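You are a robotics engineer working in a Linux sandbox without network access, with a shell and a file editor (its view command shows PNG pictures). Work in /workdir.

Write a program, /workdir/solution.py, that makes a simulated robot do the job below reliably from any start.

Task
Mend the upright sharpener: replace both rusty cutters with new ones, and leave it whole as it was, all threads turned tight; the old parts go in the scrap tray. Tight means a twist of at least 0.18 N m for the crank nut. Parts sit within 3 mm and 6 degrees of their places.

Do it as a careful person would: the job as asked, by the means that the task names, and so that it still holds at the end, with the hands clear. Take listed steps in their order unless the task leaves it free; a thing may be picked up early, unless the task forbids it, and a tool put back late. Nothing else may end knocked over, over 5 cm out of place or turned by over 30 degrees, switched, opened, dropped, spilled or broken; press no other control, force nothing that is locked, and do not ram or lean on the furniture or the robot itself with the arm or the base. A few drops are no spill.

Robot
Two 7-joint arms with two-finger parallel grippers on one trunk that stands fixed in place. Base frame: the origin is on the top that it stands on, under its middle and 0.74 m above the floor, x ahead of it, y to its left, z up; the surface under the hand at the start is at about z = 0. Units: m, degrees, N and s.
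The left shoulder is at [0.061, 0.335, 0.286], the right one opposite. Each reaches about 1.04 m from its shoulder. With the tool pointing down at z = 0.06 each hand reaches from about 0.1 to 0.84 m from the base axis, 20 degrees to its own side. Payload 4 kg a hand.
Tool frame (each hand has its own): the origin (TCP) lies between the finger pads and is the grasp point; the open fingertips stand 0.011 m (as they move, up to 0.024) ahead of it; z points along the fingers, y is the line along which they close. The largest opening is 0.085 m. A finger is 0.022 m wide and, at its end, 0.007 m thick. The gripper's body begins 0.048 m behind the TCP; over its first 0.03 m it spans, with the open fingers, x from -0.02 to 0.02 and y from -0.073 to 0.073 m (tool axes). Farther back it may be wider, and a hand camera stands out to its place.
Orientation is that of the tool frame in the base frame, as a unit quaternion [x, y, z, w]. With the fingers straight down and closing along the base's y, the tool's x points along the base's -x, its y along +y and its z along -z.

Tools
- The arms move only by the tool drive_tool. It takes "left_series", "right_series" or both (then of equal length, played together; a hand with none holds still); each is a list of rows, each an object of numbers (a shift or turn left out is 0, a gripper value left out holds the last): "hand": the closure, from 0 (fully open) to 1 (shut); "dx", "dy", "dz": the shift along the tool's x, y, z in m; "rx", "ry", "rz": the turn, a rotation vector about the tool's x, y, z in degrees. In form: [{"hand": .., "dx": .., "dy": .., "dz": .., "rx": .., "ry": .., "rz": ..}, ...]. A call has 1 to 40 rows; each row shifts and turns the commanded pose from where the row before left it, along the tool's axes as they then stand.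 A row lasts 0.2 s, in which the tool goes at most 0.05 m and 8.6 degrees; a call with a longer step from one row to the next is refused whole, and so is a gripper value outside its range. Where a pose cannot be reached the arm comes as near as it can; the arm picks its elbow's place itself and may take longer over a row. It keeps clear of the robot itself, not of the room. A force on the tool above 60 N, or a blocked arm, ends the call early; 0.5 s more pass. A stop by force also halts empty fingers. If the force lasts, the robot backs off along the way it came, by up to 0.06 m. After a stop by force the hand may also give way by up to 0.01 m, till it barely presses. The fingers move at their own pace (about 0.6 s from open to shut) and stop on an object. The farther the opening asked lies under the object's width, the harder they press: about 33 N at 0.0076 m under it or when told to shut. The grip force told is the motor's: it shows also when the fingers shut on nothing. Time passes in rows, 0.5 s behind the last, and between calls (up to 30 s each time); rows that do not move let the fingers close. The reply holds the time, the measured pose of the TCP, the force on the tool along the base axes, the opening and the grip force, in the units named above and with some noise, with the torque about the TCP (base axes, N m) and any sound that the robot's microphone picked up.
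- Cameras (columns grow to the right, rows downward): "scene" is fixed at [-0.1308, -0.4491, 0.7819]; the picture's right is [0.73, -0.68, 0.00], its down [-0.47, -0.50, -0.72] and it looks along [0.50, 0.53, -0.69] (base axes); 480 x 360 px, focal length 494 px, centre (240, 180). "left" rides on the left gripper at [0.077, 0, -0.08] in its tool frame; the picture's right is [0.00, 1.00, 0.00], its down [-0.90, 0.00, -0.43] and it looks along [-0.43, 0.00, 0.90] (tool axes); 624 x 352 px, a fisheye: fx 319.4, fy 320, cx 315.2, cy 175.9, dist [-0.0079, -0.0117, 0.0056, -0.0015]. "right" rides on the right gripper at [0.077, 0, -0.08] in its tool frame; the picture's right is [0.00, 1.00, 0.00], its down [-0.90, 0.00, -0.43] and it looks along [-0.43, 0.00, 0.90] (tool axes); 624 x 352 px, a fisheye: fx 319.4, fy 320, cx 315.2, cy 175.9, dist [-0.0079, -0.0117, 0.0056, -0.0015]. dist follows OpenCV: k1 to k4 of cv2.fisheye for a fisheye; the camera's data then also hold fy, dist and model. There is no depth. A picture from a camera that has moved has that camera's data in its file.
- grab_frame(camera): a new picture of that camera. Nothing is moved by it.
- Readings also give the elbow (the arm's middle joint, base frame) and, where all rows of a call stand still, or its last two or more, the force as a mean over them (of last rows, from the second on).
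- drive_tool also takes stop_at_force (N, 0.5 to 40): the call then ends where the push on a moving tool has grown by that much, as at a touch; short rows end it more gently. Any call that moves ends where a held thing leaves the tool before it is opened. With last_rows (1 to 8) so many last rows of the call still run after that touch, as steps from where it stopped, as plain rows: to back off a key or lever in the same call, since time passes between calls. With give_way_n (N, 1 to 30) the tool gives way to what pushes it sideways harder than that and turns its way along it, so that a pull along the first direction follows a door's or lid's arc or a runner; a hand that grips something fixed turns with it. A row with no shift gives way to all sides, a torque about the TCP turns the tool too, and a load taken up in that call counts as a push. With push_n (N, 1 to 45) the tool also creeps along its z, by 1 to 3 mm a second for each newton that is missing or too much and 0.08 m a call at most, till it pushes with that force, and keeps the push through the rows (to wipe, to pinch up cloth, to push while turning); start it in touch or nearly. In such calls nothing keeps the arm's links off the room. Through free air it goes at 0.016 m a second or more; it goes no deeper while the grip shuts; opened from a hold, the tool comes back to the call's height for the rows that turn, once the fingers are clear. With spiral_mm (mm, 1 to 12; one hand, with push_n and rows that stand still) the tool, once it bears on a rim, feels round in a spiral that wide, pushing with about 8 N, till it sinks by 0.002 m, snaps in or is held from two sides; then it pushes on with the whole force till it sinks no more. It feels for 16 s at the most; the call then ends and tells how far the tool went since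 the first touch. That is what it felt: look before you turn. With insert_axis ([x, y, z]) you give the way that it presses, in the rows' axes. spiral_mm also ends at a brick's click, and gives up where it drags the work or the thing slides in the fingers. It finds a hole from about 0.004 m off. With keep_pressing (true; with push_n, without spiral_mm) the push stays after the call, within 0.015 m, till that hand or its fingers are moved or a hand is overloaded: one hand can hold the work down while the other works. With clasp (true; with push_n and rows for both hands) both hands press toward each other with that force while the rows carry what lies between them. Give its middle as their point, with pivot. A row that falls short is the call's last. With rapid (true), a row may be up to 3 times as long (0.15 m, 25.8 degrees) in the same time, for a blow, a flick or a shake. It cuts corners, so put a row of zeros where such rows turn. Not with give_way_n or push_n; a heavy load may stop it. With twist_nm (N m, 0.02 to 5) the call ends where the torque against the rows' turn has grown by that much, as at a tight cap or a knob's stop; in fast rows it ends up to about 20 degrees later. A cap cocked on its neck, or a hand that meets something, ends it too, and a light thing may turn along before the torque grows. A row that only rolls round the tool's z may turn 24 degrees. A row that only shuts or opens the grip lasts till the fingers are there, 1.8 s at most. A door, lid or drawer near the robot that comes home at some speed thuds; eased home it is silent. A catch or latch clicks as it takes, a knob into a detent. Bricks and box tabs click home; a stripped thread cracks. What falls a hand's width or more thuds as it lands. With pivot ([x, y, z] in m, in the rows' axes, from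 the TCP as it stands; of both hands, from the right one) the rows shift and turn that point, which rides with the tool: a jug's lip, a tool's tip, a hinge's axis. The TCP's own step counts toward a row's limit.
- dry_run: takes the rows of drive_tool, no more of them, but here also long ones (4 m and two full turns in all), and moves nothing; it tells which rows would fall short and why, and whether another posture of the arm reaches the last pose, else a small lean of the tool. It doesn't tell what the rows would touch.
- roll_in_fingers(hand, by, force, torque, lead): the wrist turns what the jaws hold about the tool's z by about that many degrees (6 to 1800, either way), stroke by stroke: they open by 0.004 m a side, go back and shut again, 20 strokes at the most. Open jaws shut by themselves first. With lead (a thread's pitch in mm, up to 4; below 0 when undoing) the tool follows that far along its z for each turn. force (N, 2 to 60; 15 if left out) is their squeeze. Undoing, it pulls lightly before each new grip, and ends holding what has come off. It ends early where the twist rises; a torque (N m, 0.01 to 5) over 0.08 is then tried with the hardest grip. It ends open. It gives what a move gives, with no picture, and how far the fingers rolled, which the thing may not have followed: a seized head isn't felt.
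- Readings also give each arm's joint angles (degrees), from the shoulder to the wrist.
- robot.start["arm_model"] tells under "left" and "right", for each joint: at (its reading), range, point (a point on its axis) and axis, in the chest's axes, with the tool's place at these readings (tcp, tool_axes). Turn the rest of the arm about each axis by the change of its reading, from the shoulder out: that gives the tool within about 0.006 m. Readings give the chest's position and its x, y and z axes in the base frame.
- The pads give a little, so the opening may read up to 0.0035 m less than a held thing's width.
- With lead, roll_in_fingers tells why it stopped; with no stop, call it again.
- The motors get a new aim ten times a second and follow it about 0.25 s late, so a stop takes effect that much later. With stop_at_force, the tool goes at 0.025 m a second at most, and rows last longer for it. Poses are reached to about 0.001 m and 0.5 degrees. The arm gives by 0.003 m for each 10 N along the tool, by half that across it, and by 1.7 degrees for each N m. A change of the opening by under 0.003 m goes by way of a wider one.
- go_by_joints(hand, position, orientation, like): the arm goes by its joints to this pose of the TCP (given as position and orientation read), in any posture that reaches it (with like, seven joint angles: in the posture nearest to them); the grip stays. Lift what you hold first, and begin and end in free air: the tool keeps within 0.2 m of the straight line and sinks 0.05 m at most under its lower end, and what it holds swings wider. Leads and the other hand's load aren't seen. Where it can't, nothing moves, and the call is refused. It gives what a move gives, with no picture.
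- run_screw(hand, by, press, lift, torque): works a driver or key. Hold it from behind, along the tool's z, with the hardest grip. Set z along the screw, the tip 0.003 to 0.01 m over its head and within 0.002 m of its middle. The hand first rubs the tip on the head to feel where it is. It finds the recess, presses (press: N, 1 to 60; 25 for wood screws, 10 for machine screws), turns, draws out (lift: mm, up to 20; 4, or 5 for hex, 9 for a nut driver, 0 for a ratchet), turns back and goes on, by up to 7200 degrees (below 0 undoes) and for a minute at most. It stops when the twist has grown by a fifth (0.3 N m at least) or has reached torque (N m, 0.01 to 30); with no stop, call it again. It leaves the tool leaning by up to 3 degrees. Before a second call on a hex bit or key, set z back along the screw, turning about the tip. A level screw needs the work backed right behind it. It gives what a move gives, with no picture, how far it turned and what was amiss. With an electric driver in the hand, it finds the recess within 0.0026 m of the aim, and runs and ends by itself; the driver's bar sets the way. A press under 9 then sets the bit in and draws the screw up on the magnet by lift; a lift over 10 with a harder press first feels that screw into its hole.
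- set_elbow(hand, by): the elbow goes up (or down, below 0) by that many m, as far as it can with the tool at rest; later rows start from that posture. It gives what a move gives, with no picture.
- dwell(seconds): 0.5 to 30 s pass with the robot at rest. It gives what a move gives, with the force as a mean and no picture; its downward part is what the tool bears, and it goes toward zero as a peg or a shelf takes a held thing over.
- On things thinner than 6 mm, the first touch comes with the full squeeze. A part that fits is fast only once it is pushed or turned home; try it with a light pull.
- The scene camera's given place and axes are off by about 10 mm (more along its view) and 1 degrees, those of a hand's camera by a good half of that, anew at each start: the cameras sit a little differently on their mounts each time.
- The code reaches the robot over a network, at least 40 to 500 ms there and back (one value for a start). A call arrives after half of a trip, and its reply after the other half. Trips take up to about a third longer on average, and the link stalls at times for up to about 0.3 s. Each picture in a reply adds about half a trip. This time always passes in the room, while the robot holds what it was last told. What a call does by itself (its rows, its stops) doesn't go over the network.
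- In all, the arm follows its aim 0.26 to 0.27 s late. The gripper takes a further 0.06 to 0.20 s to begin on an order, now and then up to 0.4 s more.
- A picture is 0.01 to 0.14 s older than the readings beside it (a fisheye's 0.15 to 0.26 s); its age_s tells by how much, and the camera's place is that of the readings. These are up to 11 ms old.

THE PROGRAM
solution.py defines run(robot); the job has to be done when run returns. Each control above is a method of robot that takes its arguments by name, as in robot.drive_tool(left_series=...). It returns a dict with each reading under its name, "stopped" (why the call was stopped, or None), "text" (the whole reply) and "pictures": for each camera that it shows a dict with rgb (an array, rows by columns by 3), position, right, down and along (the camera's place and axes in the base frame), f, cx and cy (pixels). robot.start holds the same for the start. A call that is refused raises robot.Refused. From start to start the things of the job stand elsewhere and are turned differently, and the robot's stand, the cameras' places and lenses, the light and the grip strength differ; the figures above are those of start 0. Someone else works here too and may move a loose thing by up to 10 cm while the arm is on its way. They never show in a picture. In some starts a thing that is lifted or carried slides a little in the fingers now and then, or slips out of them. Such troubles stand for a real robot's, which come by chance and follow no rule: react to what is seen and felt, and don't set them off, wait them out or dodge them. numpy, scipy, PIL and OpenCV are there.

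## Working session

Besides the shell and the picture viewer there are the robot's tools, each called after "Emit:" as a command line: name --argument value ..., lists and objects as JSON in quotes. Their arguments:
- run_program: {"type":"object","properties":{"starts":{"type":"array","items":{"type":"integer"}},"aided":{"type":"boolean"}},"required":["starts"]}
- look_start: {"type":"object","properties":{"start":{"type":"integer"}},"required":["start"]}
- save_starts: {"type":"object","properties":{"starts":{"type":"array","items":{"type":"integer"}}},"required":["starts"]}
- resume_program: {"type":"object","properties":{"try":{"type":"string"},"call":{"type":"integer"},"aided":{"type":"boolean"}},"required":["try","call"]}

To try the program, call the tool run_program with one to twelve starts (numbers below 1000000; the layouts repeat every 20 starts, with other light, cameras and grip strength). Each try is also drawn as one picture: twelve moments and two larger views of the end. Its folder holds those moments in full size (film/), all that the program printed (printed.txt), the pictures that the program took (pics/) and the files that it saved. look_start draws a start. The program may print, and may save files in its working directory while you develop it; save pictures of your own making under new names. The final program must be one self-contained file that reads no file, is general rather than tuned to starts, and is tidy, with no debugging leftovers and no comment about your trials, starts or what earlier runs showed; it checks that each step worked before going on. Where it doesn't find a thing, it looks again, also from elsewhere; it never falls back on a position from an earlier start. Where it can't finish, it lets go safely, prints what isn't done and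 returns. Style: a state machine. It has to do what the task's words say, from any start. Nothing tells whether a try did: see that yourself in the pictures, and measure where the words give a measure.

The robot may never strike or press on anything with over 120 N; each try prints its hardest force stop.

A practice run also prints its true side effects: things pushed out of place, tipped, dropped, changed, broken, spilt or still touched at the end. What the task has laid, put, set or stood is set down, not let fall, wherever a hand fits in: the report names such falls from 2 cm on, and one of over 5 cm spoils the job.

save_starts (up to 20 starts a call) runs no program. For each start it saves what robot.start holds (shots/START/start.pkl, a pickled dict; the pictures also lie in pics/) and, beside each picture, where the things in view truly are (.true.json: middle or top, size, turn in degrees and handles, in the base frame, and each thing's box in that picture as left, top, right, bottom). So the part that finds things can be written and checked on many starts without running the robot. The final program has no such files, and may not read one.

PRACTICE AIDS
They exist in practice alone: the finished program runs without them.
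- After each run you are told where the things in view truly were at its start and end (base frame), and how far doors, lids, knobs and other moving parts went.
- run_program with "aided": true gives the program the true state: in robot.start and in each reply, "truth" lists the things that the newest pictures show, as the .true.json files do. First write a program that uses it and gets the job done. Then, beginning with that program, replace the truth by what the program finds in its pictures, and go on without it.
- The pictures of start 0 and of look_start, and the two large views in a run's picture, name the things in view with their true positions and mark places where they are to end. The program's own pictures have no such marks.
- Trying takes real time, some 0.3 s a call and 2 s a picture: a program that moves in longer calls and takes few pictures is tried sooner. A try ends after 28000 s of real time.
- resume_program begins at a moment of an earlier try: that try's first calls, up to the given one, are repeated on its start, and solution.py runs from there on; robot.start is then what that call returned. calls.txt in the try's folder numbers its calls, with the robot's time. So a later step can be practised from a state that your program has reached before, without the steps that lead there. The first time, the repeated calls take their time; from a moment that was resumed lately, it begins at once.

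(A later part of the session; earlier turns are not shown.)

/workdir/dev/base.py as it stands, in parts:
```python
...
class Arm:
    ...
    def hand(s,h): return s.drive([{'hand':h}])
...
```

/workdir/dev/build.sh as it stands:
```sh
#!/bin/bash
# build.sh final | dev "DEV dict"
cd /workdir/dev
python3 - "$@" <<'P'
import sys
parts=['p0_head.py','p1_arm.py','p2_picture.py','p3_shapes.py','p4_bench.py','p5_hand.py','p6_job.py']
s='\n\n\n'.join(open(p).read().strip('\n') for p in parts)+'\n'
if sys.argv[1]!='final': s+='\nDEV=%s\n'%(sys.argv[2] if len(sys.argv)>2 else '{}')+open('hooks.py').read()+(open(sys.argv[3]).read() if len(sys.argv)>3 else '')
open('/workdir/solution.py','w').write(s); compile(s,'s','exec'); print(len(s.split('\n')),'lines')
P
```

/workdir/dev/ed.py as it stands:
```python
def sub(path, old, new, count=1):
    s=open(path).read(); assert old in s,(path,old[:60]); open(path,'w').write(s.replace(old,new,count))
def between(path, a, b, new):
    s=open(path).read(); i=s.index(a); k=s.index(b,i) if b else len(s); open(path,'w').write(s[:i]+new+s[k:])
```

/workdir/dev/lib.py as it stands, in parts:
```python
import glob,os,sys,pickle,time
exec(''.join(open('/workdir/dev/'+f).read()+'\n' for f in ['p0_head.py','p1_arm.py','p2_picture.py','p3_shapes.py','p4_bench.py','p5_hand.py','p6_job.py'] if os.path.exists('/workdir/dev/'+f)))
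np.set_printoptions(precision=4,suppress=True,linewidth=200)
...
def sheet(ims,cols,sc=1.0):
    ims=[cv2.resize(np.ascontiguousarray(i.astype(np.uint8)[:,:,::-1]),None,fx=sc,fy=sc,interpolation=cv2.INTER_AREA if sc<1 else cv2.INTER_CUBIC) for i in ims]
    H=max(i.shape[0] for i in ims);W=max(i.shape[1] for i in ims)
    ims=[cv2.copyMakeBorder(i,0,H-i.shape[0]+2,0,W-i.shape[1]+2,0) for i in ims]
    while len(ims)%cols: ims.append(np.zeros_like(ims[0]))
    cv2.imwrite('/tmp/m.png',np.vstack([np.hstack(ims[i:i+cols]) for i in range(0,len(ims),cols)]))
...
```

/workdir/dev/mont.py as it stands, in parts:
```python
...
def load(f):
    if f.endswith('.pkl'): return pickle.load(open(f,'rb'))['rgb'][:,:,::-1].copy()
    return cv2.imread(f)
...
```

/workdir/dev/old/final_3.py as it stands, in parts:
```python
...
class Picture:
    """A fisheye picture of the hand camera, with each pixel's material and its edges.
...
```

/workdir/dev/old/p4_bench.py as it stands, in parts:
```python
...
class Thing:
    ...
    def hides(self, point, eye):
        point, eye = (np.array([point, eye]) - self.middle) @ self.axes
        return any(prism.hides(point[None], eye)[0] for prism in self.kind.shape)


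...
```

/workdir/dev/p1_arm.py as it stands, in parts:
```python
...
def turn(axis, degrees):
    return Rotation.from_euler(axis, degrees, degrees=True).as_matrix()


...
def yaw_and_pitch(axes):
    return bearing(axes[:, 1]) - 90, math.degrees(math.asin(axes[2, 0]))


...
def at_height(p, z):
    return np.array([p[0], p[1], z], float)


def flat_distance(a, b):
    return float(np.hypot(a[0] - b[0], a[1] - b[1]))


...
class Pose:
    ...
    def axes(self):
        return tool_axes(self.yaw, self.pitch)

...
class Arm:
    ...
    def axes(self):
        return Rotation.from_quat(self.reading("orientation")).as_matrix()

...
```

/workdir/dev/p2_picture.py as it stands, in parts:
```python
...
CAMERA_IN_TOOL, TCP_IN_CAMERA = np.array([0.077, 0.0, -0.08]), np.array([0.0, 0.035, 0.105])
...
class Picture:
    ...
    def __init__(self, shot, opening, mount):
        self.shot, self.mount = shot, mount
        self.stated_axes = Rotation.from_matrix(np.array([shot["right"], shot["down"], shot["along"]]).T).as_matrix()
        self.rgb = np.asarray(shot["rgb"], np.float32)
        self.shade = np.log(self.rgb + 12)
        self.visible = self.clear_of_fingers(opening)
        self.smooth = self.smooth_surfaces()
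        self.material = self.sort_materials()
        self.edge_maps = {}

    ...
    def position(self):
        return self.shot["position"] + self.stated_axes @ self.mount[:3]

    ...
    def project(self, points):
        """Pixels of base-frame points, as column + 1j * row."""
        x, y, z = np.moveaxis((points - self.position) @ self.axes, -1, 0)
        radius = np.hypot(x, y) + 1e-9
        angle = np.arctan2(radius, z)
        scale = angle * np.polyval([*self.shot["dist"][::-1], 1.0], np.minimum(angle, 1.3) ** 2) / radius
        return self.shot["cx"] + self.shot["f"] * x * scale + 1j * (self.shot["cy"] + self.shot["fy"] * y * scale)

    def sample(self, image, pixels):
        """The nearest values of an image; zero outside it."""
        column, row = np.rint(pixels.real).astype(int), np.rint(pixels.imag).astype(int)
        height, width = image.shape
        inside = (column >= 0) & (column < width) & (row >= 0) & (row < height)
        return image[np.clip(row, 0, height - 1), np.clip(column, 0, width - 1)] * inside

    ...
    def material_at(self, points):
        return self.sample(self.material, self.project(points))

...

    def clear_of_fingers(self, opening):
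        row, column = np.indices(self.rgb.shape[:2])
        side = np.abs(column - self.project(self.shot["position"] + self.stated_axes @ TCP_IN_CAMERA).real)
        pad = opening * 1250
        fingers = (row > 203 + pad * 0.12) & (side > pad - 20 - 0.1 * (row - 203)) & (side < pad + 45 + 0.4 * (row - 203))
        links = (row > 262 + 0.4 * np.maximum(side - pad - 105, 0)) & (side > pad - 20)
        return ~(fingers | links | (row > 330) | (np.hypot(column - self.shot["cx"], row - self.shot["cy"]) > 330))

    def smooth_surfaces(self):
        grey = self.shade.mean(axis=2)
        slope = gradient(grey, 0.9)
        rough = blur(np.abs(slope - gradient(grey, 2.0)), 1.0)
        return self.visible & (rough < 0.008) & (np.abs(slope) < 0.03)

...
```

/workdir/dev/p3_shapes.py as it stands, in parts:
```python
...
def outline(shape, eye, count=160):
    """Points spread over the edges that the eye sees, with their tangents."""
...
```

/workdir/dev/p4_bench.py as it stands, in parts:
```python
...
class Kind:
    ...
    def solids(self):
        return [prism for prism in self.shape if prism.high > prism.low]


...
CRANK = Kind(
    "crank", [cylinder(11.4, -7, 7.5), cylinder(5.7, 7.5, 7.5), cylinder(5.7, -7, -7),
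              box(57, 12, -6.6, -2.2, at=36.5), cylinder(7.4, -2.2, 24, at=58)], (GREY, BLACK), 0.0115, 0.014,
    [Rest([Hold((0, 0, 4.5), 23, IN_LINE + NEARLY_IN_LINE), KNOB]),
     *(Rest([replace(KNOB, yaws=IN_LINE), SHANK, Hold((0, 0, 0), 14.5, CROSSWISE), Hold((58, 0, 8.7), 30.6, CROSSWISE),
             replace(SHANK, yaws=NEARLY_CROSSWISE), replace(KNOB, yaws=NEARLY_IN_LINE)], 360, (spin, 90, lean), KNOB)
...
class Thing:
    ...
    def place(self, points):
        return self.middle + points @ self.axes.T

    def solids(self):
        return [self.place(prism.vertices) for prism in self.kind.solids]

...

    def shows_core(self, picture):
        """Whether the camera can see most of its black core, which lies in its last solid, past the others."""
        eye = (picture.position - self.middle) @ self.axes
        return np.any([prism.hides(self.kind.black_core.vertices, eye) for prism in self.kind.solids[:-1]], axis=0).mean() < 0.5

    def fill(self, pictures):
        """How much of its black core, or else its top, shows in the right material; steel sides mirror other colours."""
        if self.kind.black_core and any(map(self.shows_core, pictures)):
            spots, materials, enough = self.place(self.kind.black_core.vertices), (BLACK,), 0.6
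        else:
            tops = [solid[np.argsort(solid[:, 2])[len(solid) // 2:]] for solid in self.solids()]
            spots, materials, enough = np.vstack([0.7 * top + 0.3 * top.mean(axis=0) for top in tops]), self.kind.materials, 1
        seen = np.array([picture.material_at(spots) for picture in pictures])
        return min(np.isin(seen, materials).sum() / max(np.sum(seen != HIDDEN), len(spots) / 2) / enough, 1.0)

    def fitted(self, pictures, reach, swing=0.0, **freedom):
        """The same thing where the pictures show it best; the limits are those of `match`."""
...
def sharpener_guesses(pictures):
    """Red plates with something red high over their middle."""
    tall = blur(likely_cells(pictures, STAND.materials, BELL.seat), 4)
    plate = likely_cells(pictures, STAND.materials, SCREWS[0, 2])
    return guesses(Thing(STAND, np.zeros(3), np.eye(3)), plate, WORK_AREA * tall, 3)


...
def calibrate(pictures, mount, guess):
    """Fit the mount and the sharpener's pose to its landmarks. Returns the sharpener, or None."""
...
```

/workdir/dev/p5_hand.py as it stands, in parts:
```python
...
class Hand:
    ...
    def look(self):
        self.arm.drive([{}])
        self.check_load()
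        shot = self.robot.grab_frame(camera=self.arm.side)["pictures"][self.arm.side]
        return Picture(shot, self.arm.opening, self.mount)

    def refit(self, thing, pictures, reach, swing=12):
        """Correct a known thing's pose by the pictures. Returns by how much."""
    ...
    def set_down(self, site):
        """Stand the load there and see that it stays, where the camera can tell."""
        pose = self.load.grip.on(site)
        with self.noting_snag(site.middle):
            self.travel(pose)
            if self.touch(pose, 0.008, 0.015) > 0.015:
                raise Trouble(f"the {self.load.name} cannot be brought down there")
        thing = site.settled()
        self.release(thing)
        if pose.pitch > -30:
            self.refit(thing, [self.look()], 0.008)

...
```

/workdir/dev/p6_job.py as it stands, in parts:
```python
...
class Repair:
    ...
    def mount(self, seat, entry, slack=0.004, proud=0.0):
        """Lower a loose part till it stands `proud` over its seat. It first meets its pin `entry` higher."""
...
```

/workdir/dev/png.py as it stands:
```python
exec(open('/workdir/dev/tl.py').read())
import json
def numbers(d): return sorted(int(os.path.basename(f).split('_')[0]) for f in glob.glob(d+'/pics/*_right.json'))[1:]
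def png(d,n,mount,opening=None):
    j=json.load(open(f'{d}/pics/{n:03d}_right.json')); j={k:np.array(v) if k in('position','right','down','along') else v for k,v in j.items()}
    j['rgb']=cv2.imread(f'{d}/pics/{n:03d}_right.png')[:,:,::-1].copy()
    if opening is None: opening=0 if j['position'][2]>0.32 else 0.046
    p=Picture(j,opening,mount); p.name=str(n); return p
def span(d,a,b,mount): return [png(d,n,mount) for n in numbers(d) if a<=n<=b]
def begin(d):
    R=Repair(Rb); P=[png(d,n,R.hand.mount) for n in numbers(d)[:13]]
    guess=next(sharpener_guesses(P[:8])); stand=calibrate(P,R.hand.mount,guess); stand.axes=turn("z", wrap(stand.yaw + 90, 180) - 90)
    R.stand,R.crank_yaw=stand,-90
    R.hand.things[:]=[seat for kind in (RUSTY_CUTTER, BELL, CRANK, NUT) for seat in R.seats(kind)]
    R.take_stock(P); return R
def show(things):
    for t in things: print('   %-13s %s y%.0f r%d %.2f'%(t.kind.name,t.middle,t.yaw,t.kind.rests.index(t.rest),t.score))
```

```bash
cd /workdir/dev; cat > /tmp/t55.py <<'P'
exec(open('png.py').read())
ims=[]
for d,cases in (('../runs/038_start320',[(138,.168,.024,-89),(284,.168,.024,-89),(287,.168,.024,-89),(354,.244,.031,-60),(357,.244,.031,-60),(404,.244,.031,-60),(407,.244,.031,-60),(457,.244,.031,-60),(476,.203,.025,-89)]),('../runs/038_start315',[(143,.418,-.131,-105),(330,.418,-.131,-105),(333,.418,-.131,-105)])):
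    f=d+'/mount.pkl'
    if not os.path.exists(f): pickle.dump(begin(d).hand.mount,open(f,'wb'))
    m=pickle.load(open(f,'rb'))
    for n,x,y,yaw in cases:
        p=png(d,n,m,0.04); t=Thing(CRANK,np.array([x,y,.007]),turn('z',yaw)).fitted([p],.008,12)
        print(n,t.middle,round(t.yaw,1),'score %.2f fill %.2f'%(t.score,t.fill([p])),t.shows_core(p),np.bincount(p.material_at(t.place(CRANK.black_core.vertices)),minlength=8))
        im=np.clip(255*(p.rgb/255)**0.75,0,255).astype(np.uint8).copy(); pts,_=outline(CRANK.shape,t.axes.T@(p.position-t.middle),300)
        for q in p.project(t.place(pts)): cv2.circle(im,(int(round(q.real)),int(round(q.imag))),0,(0,255,255),-1)
        im[~p.visible]//=2; cv2.putText(im,str(n),(110,20),0,.6,(0,255,0)); ims.append(im[:,100:520])
sheet(ims,4)
P
python3 /tmp/t55.py; grep -h 'not seen' ../runs/03[346]*/printed.txt | sort | uniq -c
```

```text
138 [0.1669 0.0228 0.007 ] -88.5 score 0.67 fill 1.00 True [ 0  0  0 48  0  0  0  0]
284 [0.1668 0.0237 0.007 ] -88.5 score 0.71 fill 1.00 True [ 0  0  0 48  0  0  0  0]
287 [0.1631 0.0258 0.007 ] -89.0 score 0.00 fill 0.00 True [ 0 48  0  0  0  0  0  0]
354 [0.2425 0.0307 0.007 ] -60.0 score 0.64 fill 1.00 True [ 3  0  0 45  0  0  0  0]
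357 [0.2429 0.0306 0.007 ] -60.0 score 0.00 fill 0.00 True [48  0  0  0  0  0  0  0]
404 [0.2423 0.0307 0.007 ] -60.0 score 0.60 fill 1.00 True [ 0  0  0 48  0  0  0  0]
407 [0.2425 0.0302 0.007 ] -59.5 score 0.00 fill 0.00 True [48  0  0  0  0  0  0  0]
457 [0.2431 0.0302 0.007 ] -59.5 score 0.49 fill 1.00 True [ 0  0  1 47  0  0  0  0]
476 [0.2038 0.0244 0.007 ] -102.5 score 0.00 fill 0.00 True [40  0  8  0  0  0  0  0]
143 [ 0.4176 -0.1324  0.007 ] -106.0 score 0.66 fill 1.00 True [ 0  0  0 48  0  0  0  0]
330 [ 0.4178 -0.1316  0.007 ] -106.0 score 0.62 fill 1.00 True [ 0  0  0 48  0  0  0  0]
333 [ 0.418  -0.1326  0.007 ] -106.0 score 0.67 fill 1.00 True [ 0  0  0 48  0  0  0  0]
      1 Trouble while fitting and tightening the crank nut: the crank nut is not seen where it was
      3 Trouble while fitting the bell housing: the bell housing is not seen where it was
      3 Trouble while fitting the crank: the crank is not seen where it was
      1 Trouble while fitting the new cutters: the new cutter is not seen where it was
```

View /tmp/m.png

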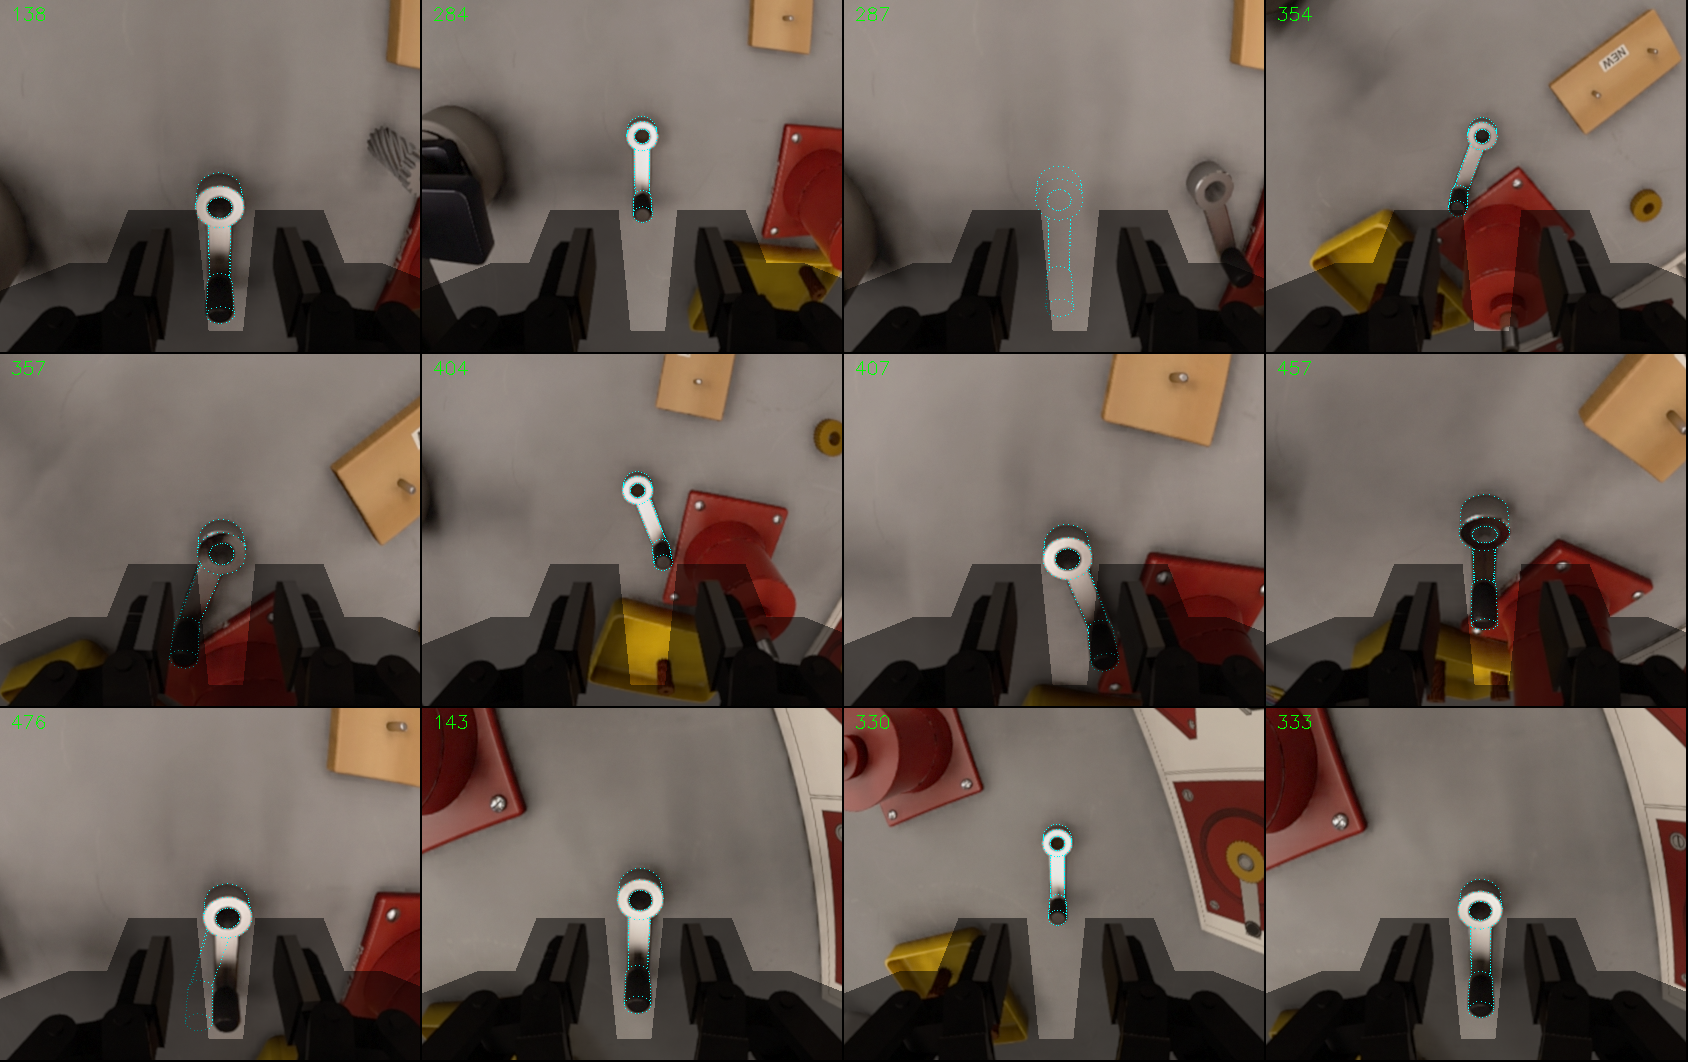

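```bash
cd /workdir/dev; python3 - <<'P'
exec(open('ed.py').read())
sub('p2_picture.py','''        self.visible = self.clear_of_fingers(opening)
''','''        self.fingers = self.finger_mask(opening)
        self.visible = ~self.fingers & self.lens_mask()
''')
between('p2_picture.py','    def clear_of_fingers','    def smooth_surfaces','''    def finger_mask(self, opening):
        row, column = np.indices(self.rgb.shape[:2])
        side = np.abs(column - self.project(self.shot["position"] + self.stated_axes @ TCP_IN_CAMERA).real)
        pad = opening * 1250
        fingers = (row > 203 + pad * 0.12) & (side > pad - 20 - 0.1 * (row - 203)) & (side < pad + 45 + 0.4 * (row - 203))
        links = (row > 262 + 0.4 * np.maximum(side - pad - 105, 0)) & (side > pad - 20)
        return fingers | links

    def lens_mask(self):
        row, column = np.indices(self.rgb.shape[:2])
        return (row <= 330) & (np.hypot(column - self.shot["cx"], row - self.shot["cy"]) <= 330)

''')
between('p4_bench.py','    def shows_core','    def fill','''    def shows_core(self, picture):
        """Whether the camera can see most of its black core, which lies in its last solid, past the others and the fingers."""
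        core, eye = self.kind.black_core.vertices, (picture.position - self.middle) @ self.axes
        hidden = [prism.hides(core, eye) for prism in self.kind.solids[:-1]]
        return np.any([*hidden, picture.sample(picture.fingers, picture.project(self.place(core)))], axis=0).mean() < 0.5

''')
P
cat > /tmp/t56.py <<'P'
exec(open('png.py').read())
cam=Rotation.from_matrix(np.array([[0,1,0],[-0.9,0,-0.43],[-0.43,0,0.9]]).T).as_matrix()
def tcp(d,n):
    j=json.load(open(f'{d}/pics/{n:03d}_right.json')); T=Rotation.from_matrix(np.array([j["right"], j["down"], j["along"]]).T).as_matrix()@cam.T
    return Pose(np.array(j['position'])-T@CAMERA_IN_TOOL,*yaw_and_pitch(T))
for d in sorted(glob.glob('../runs/038_*'))[int(sys.argv[1])::2]:
    f=d+'/mount.pkl'
    if not os.path.exists(f):
        m=np.zeros(6); P=[png(d,n,m) for n in numbers(d)[:13]]; calibrate(P,m,next(sharpener_guesses(P[:8]))); pickle.dump(m,open(f,'wb'))
    m=pickle.load(open(f,'rb')); N=numbers(d)
    for a,b in zip(N,N[1:]):
        A,B=tcp(d,a),tcp(d,b)
        if .06<B.position[2]<.072 and A.position[2]>.15 and flat_distance(A.position,B.position)<.01:
            p,q=png(d,a,m,.04),png(d,b,m,.04)
            t=max((Thing(CRANK,at_height(B.position,.007),turn('z',B.yaw+o)).fitted([p],.012,12) for o in (0,-20,20)),key=lambda t:t.score)
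            if t.score<.4: continue
            print(d[-3:],b,'high %.2f y%.1f'%(t.score,t.yaw),*['| sw%d %.2f dy%.1f d%.1f'%(s,u.score,u.yaw-t.yaw,1000*flat_distance(u.middle,t.middle)) for s in (0,3,6,12) for u in [t.fitted([q],.006,s)]],flush=True)
P
python3 /tmp/t56.py 0 > /tmp/o0 & python3 /tmp/t56.py 1 > /tmp/o1; wait; cat /tmp/o0 /tmp/o1
```

```text
310 287 high 0.72 y-89.3 | sw0 0.71 dy0.0 d0.6 | sw3 0.71 dy0.0 d0.6 | sw6 0.71 dy0.0 d0.6 | sw12 0.71 dy0.0 d0.6
312 361 high 0.71 y-90.0 | sw0 0.66 dy0.0 d0.9 | sw3 0.67 dy-0.1 d0.9 | sw6 0.67 dy-0.2 d0.9 | sw12 0.66 dy0.0 d0.9
314 386 high 0.71 y-90.6 | sw0 0.66 dy0.0 d0.8 | sw3 0.67 dy-0.2 d0.8 | sw6 0.67 dy-0.5 d0.8 | sw12 0.67 dy-0.5 d0.8
316 288 high 0.52 y-28.6 | sw0 0.40 dy0.0 d0.5 | sw3 0.40 dy-1.6 d0.5 | sw6 0.40 dy-1.8 d0.6 | sw12 0.41 dy-0.5 d0.6
318 292 high 0.65 y-61.0 | sw0 0.59 dy0.0 d1.5 | sw3 0.59 dy0.2 d1.4 | sw6 0.59 dy0.2 d1.4 | sw12 0.59 dy0.5 d1.4
320 287 high 0.70 y-88.4 | sw0 0.00 dy0.0 d4.4 | sw3 0.00 dy-2.8 d6.2 | sw6 0.00 dy-2.8 d6.2 | sw12 0.00 dy0.0 d4.4
320 357 high 0.64 y-60.0 | sw0 0.53 dy0.0 d0.3 | sw3 0.53 dy-0.5 d0.5 | sw6 0.53 dy-0.2 d0.5 | sw12 0.53 dy0.0 d0.3
320 407 high 0.60 y-59.8 | sw0 0.76 dy0.0 d0.5 | sw3 0.76 dy0.1 d0.5 | sw6 0.76 dy0.2 d0.5 | sw12 0.76 dy0.5 d0.5
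320 457 high 0.66 y-59.7 | sw0 0.50 dy0.0 d1.5 | sw3 0.50 dy-0.1 d1.5 | sw6 0.50 dy0.0 d1.5 | sw12 0.50 dy0.0 d1.5
320 476 high 0.62 y-87.6 | sw0 0.67 dy0.0 d0.7 | sw3 0.67 dy0.1 d0.7 | sw6 0.67 dy0.2 d0.7 | sw12 0.67 dy0.0 d0.7
311 360 high 0.59 y-74.4 | sw0 0.63 dy0.0 d0.7 | sw3 0.63 dy-0.3 d0.6 | sw6 0.63 dy-0.3 d0.6 | sw12 0.63 dy0.0 d0.7
313 558 high 0.76 y-88.3 | sw0 0.65 dy0.0 d0.4 | sw3 0.66 dy-0.2 d0.3 | sw6 0.66 dy-0.2 d0.3 | sw12 0.66 dy-0.5 d0.5
315 333 high 0.62 y-106.1 | sw0 0.67 dy0.0 d1.1 | sw3 0.68 dy0.3 d1.1 | sw6 0.68 dy0.2 d1.0 | sw12 0.67 dy0.0 d1.1
317 424 high 0.66 y-90.1 | sw0 0.65 dy0.0 d0.5 | sw3 0.65 dy0.1 d0.5 | sw6 0.65 dy0.0 d0.5 | sw12 0.65 dy0.0 d0.5
319 295 high 0.64 y-89.8 | sw0 0.67 dy0.0 d0.6 | sw3 0.67 dy0.1 d0.6 | sw6 0.67 dy0.0 d0.6 | sw12 0.67 dy0.0 d0.6
321 324 high 0.75 y-90.2 | sw0 0.67 dy0.0 d0.1 | sw3 0.67 dy0.0 d0.1 | sw6 0.67 dy0.0 d0.1 | sw12 0.67 dy0.0 d0.1
```

```bash
cd /workdir/dev; python3 - <<'P'
exec(open('ed.py').read())
sub('p5_hand.py','self.refit(thing, [self.look()], 0.008)','self.refit(thing, [self.look()], 0.008, 6)')
P
cat > /tmp/t57.py <<'P'
exec(open('png.py').read())
rng=np.random.default_rng(0)
for d,n,x,y,yaw in (('../runs/038_start320',476,.2038,.0244,-88),('../runs/038_start315',143,.4176,-.1324,-106)):
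  for op in (.039,.04,.041):
    p=png(d,n,pickle.load(open(d+'/mount.pkl','rb')),op)
    for s in (12,6):
        U=[Thing(CRANK,np.array([x,y,.007])+rng.normal(size=3)*(.0012,.0012,0),turn('z',yaw+rng.normal()*1.5)).fitted([p],.008,s) for _ in range(25)]
        print(n,op,s,'off',sum(abs(u.yaw-yaw)>3 for u in U),'min score %.2f'%min(u.score for u in U))
# the mask is as before
src=open('old/final_3.py').read(); G={'__name__':'old'}; import types; M=types.ModuleType('old'); sys.modules['old']=M; exec(src,M.__dict__)
for op in (0,.03,.08): print((M.Picture(p.shot,op,p.mount).visible==Picture(p.shot,op,p.mount).visible).all())
P
python3 /tmp/t57.py; sed -n '225,256p' ../runs/038_start312/calls.txt | tr '\n' ';'
```

```text
476 0.039 12 off 9 min score 0.59
476 0.039 6 off 0 min score 0.67
476 0.04 12 off 10 min score 0.58
476 0.04 6 off 0 min score 0.67
476 0.041 12 off 5 min score 0.57
476 0.041 6 off 0 min score 0.67
143 0.039 12 off 10 min score 0.00
143 0.039 6 off 0 min score 0.66
143 0.04 12 off 2 min score 0.64
143 0.04 6 off 0 min score 0.66
143 0.041 12 off 9 min score 0.00
143 0.041 6 off 0 min score 0.66
True
True
True
225 514.8 s drive_tool;226 515.6 s drive_tool;227 515.7 s grab_frame;228 518.9 s drive_tool;229 519.8 s drive_tool;230 519.9 s grab_frame;231 520.9 s drive_tool;232 523.1 s drive_tool;233 524.9 s drive_tool;234 526.3 s drive_tool;235 528.0 s drive_tool;236 530.3 s drive_tool;237 531.1 s drive_tool;238 534.8 s drive_tool;239 535.8 s drive_tool;240 538.9 s drive_tool;241 540.0 s drive_tool;242 544.2 s drive_tool;243 546.0 s drive_tool;244 549.7 s go_by_joints;245 555.8 s drive_tool;246 562.0 s drive_tool;247 563.8 s drive_tool;248 564.8 s drive_tool;249 567.0 s drive_tool;250 567.8 s drive_tool;251 567.9 s grab_frame;252 573.1 s drive_tool;253 575.2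 s drive_tool;254 582.0 s go_by_joints;255 584.0 s drive_tool;256 584.8 s drive_tool;
```

View /workdir/runs/038_start312/film.png

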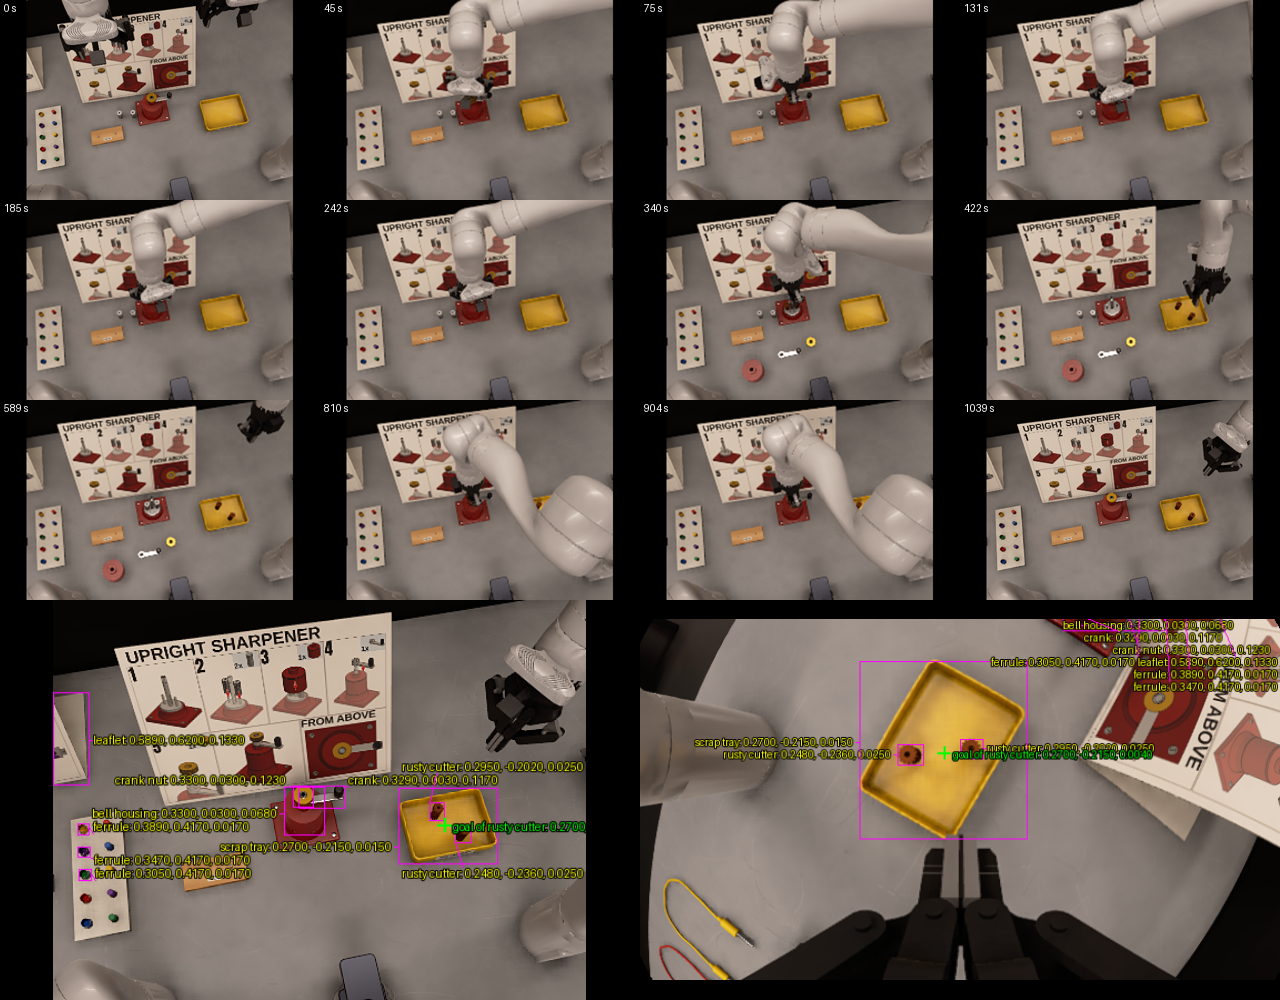

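```bash
cd /workdir/dev; ./build.sh final; grep -n 'clear_of_fingers\|at_ease(' ../solution.py; awk 'length>130' ../solution.py | wc -l; cp ../solution.py old/final_4.py; mkdir -p old/src_final_4; cp p[0-6]_*.py old/src_final_4/; cat > /tmp/t58.py <<'P'
exec(open('png.py').read())
R=begin('../runs/038_start320'); show(R.hand.things)
P
python3 /tmp/t58.py
```

```text
1829 lines
0
   sharpener     [ 0.3295 -0.0203  0.    ] y-90 r0 1.00
   rusty cutter  [ 0.3296 -0.0378  0.061 ] y-90 r0 1.00
   rusty cutter  [ 0.3295 -0.0028  0.061 ] y-90 r0 1.00
   bell housing  [ 0.3295 -0.0203  0.068 ] y-90 r0 1.00
   crank         [ 0.3295 -0.0203  0.109 ] y-90 r0 1.00
   crank nut     [ 0.3295 -0.0203  0.1235] y-90 r0 1.00
   scrap tray    [ 0.3046 -0.145   0.014 ] y170 r0 0.70
   cutter board  [0.2694 0.1502 0.006 ] y90 r0 0.56
   new cutter    [ 0.2264 -0.0385  0.021 ] y0 r0 0.60
   new cutter    [0.2497 0.0537 0.021 ] y0 r0 0.59
```

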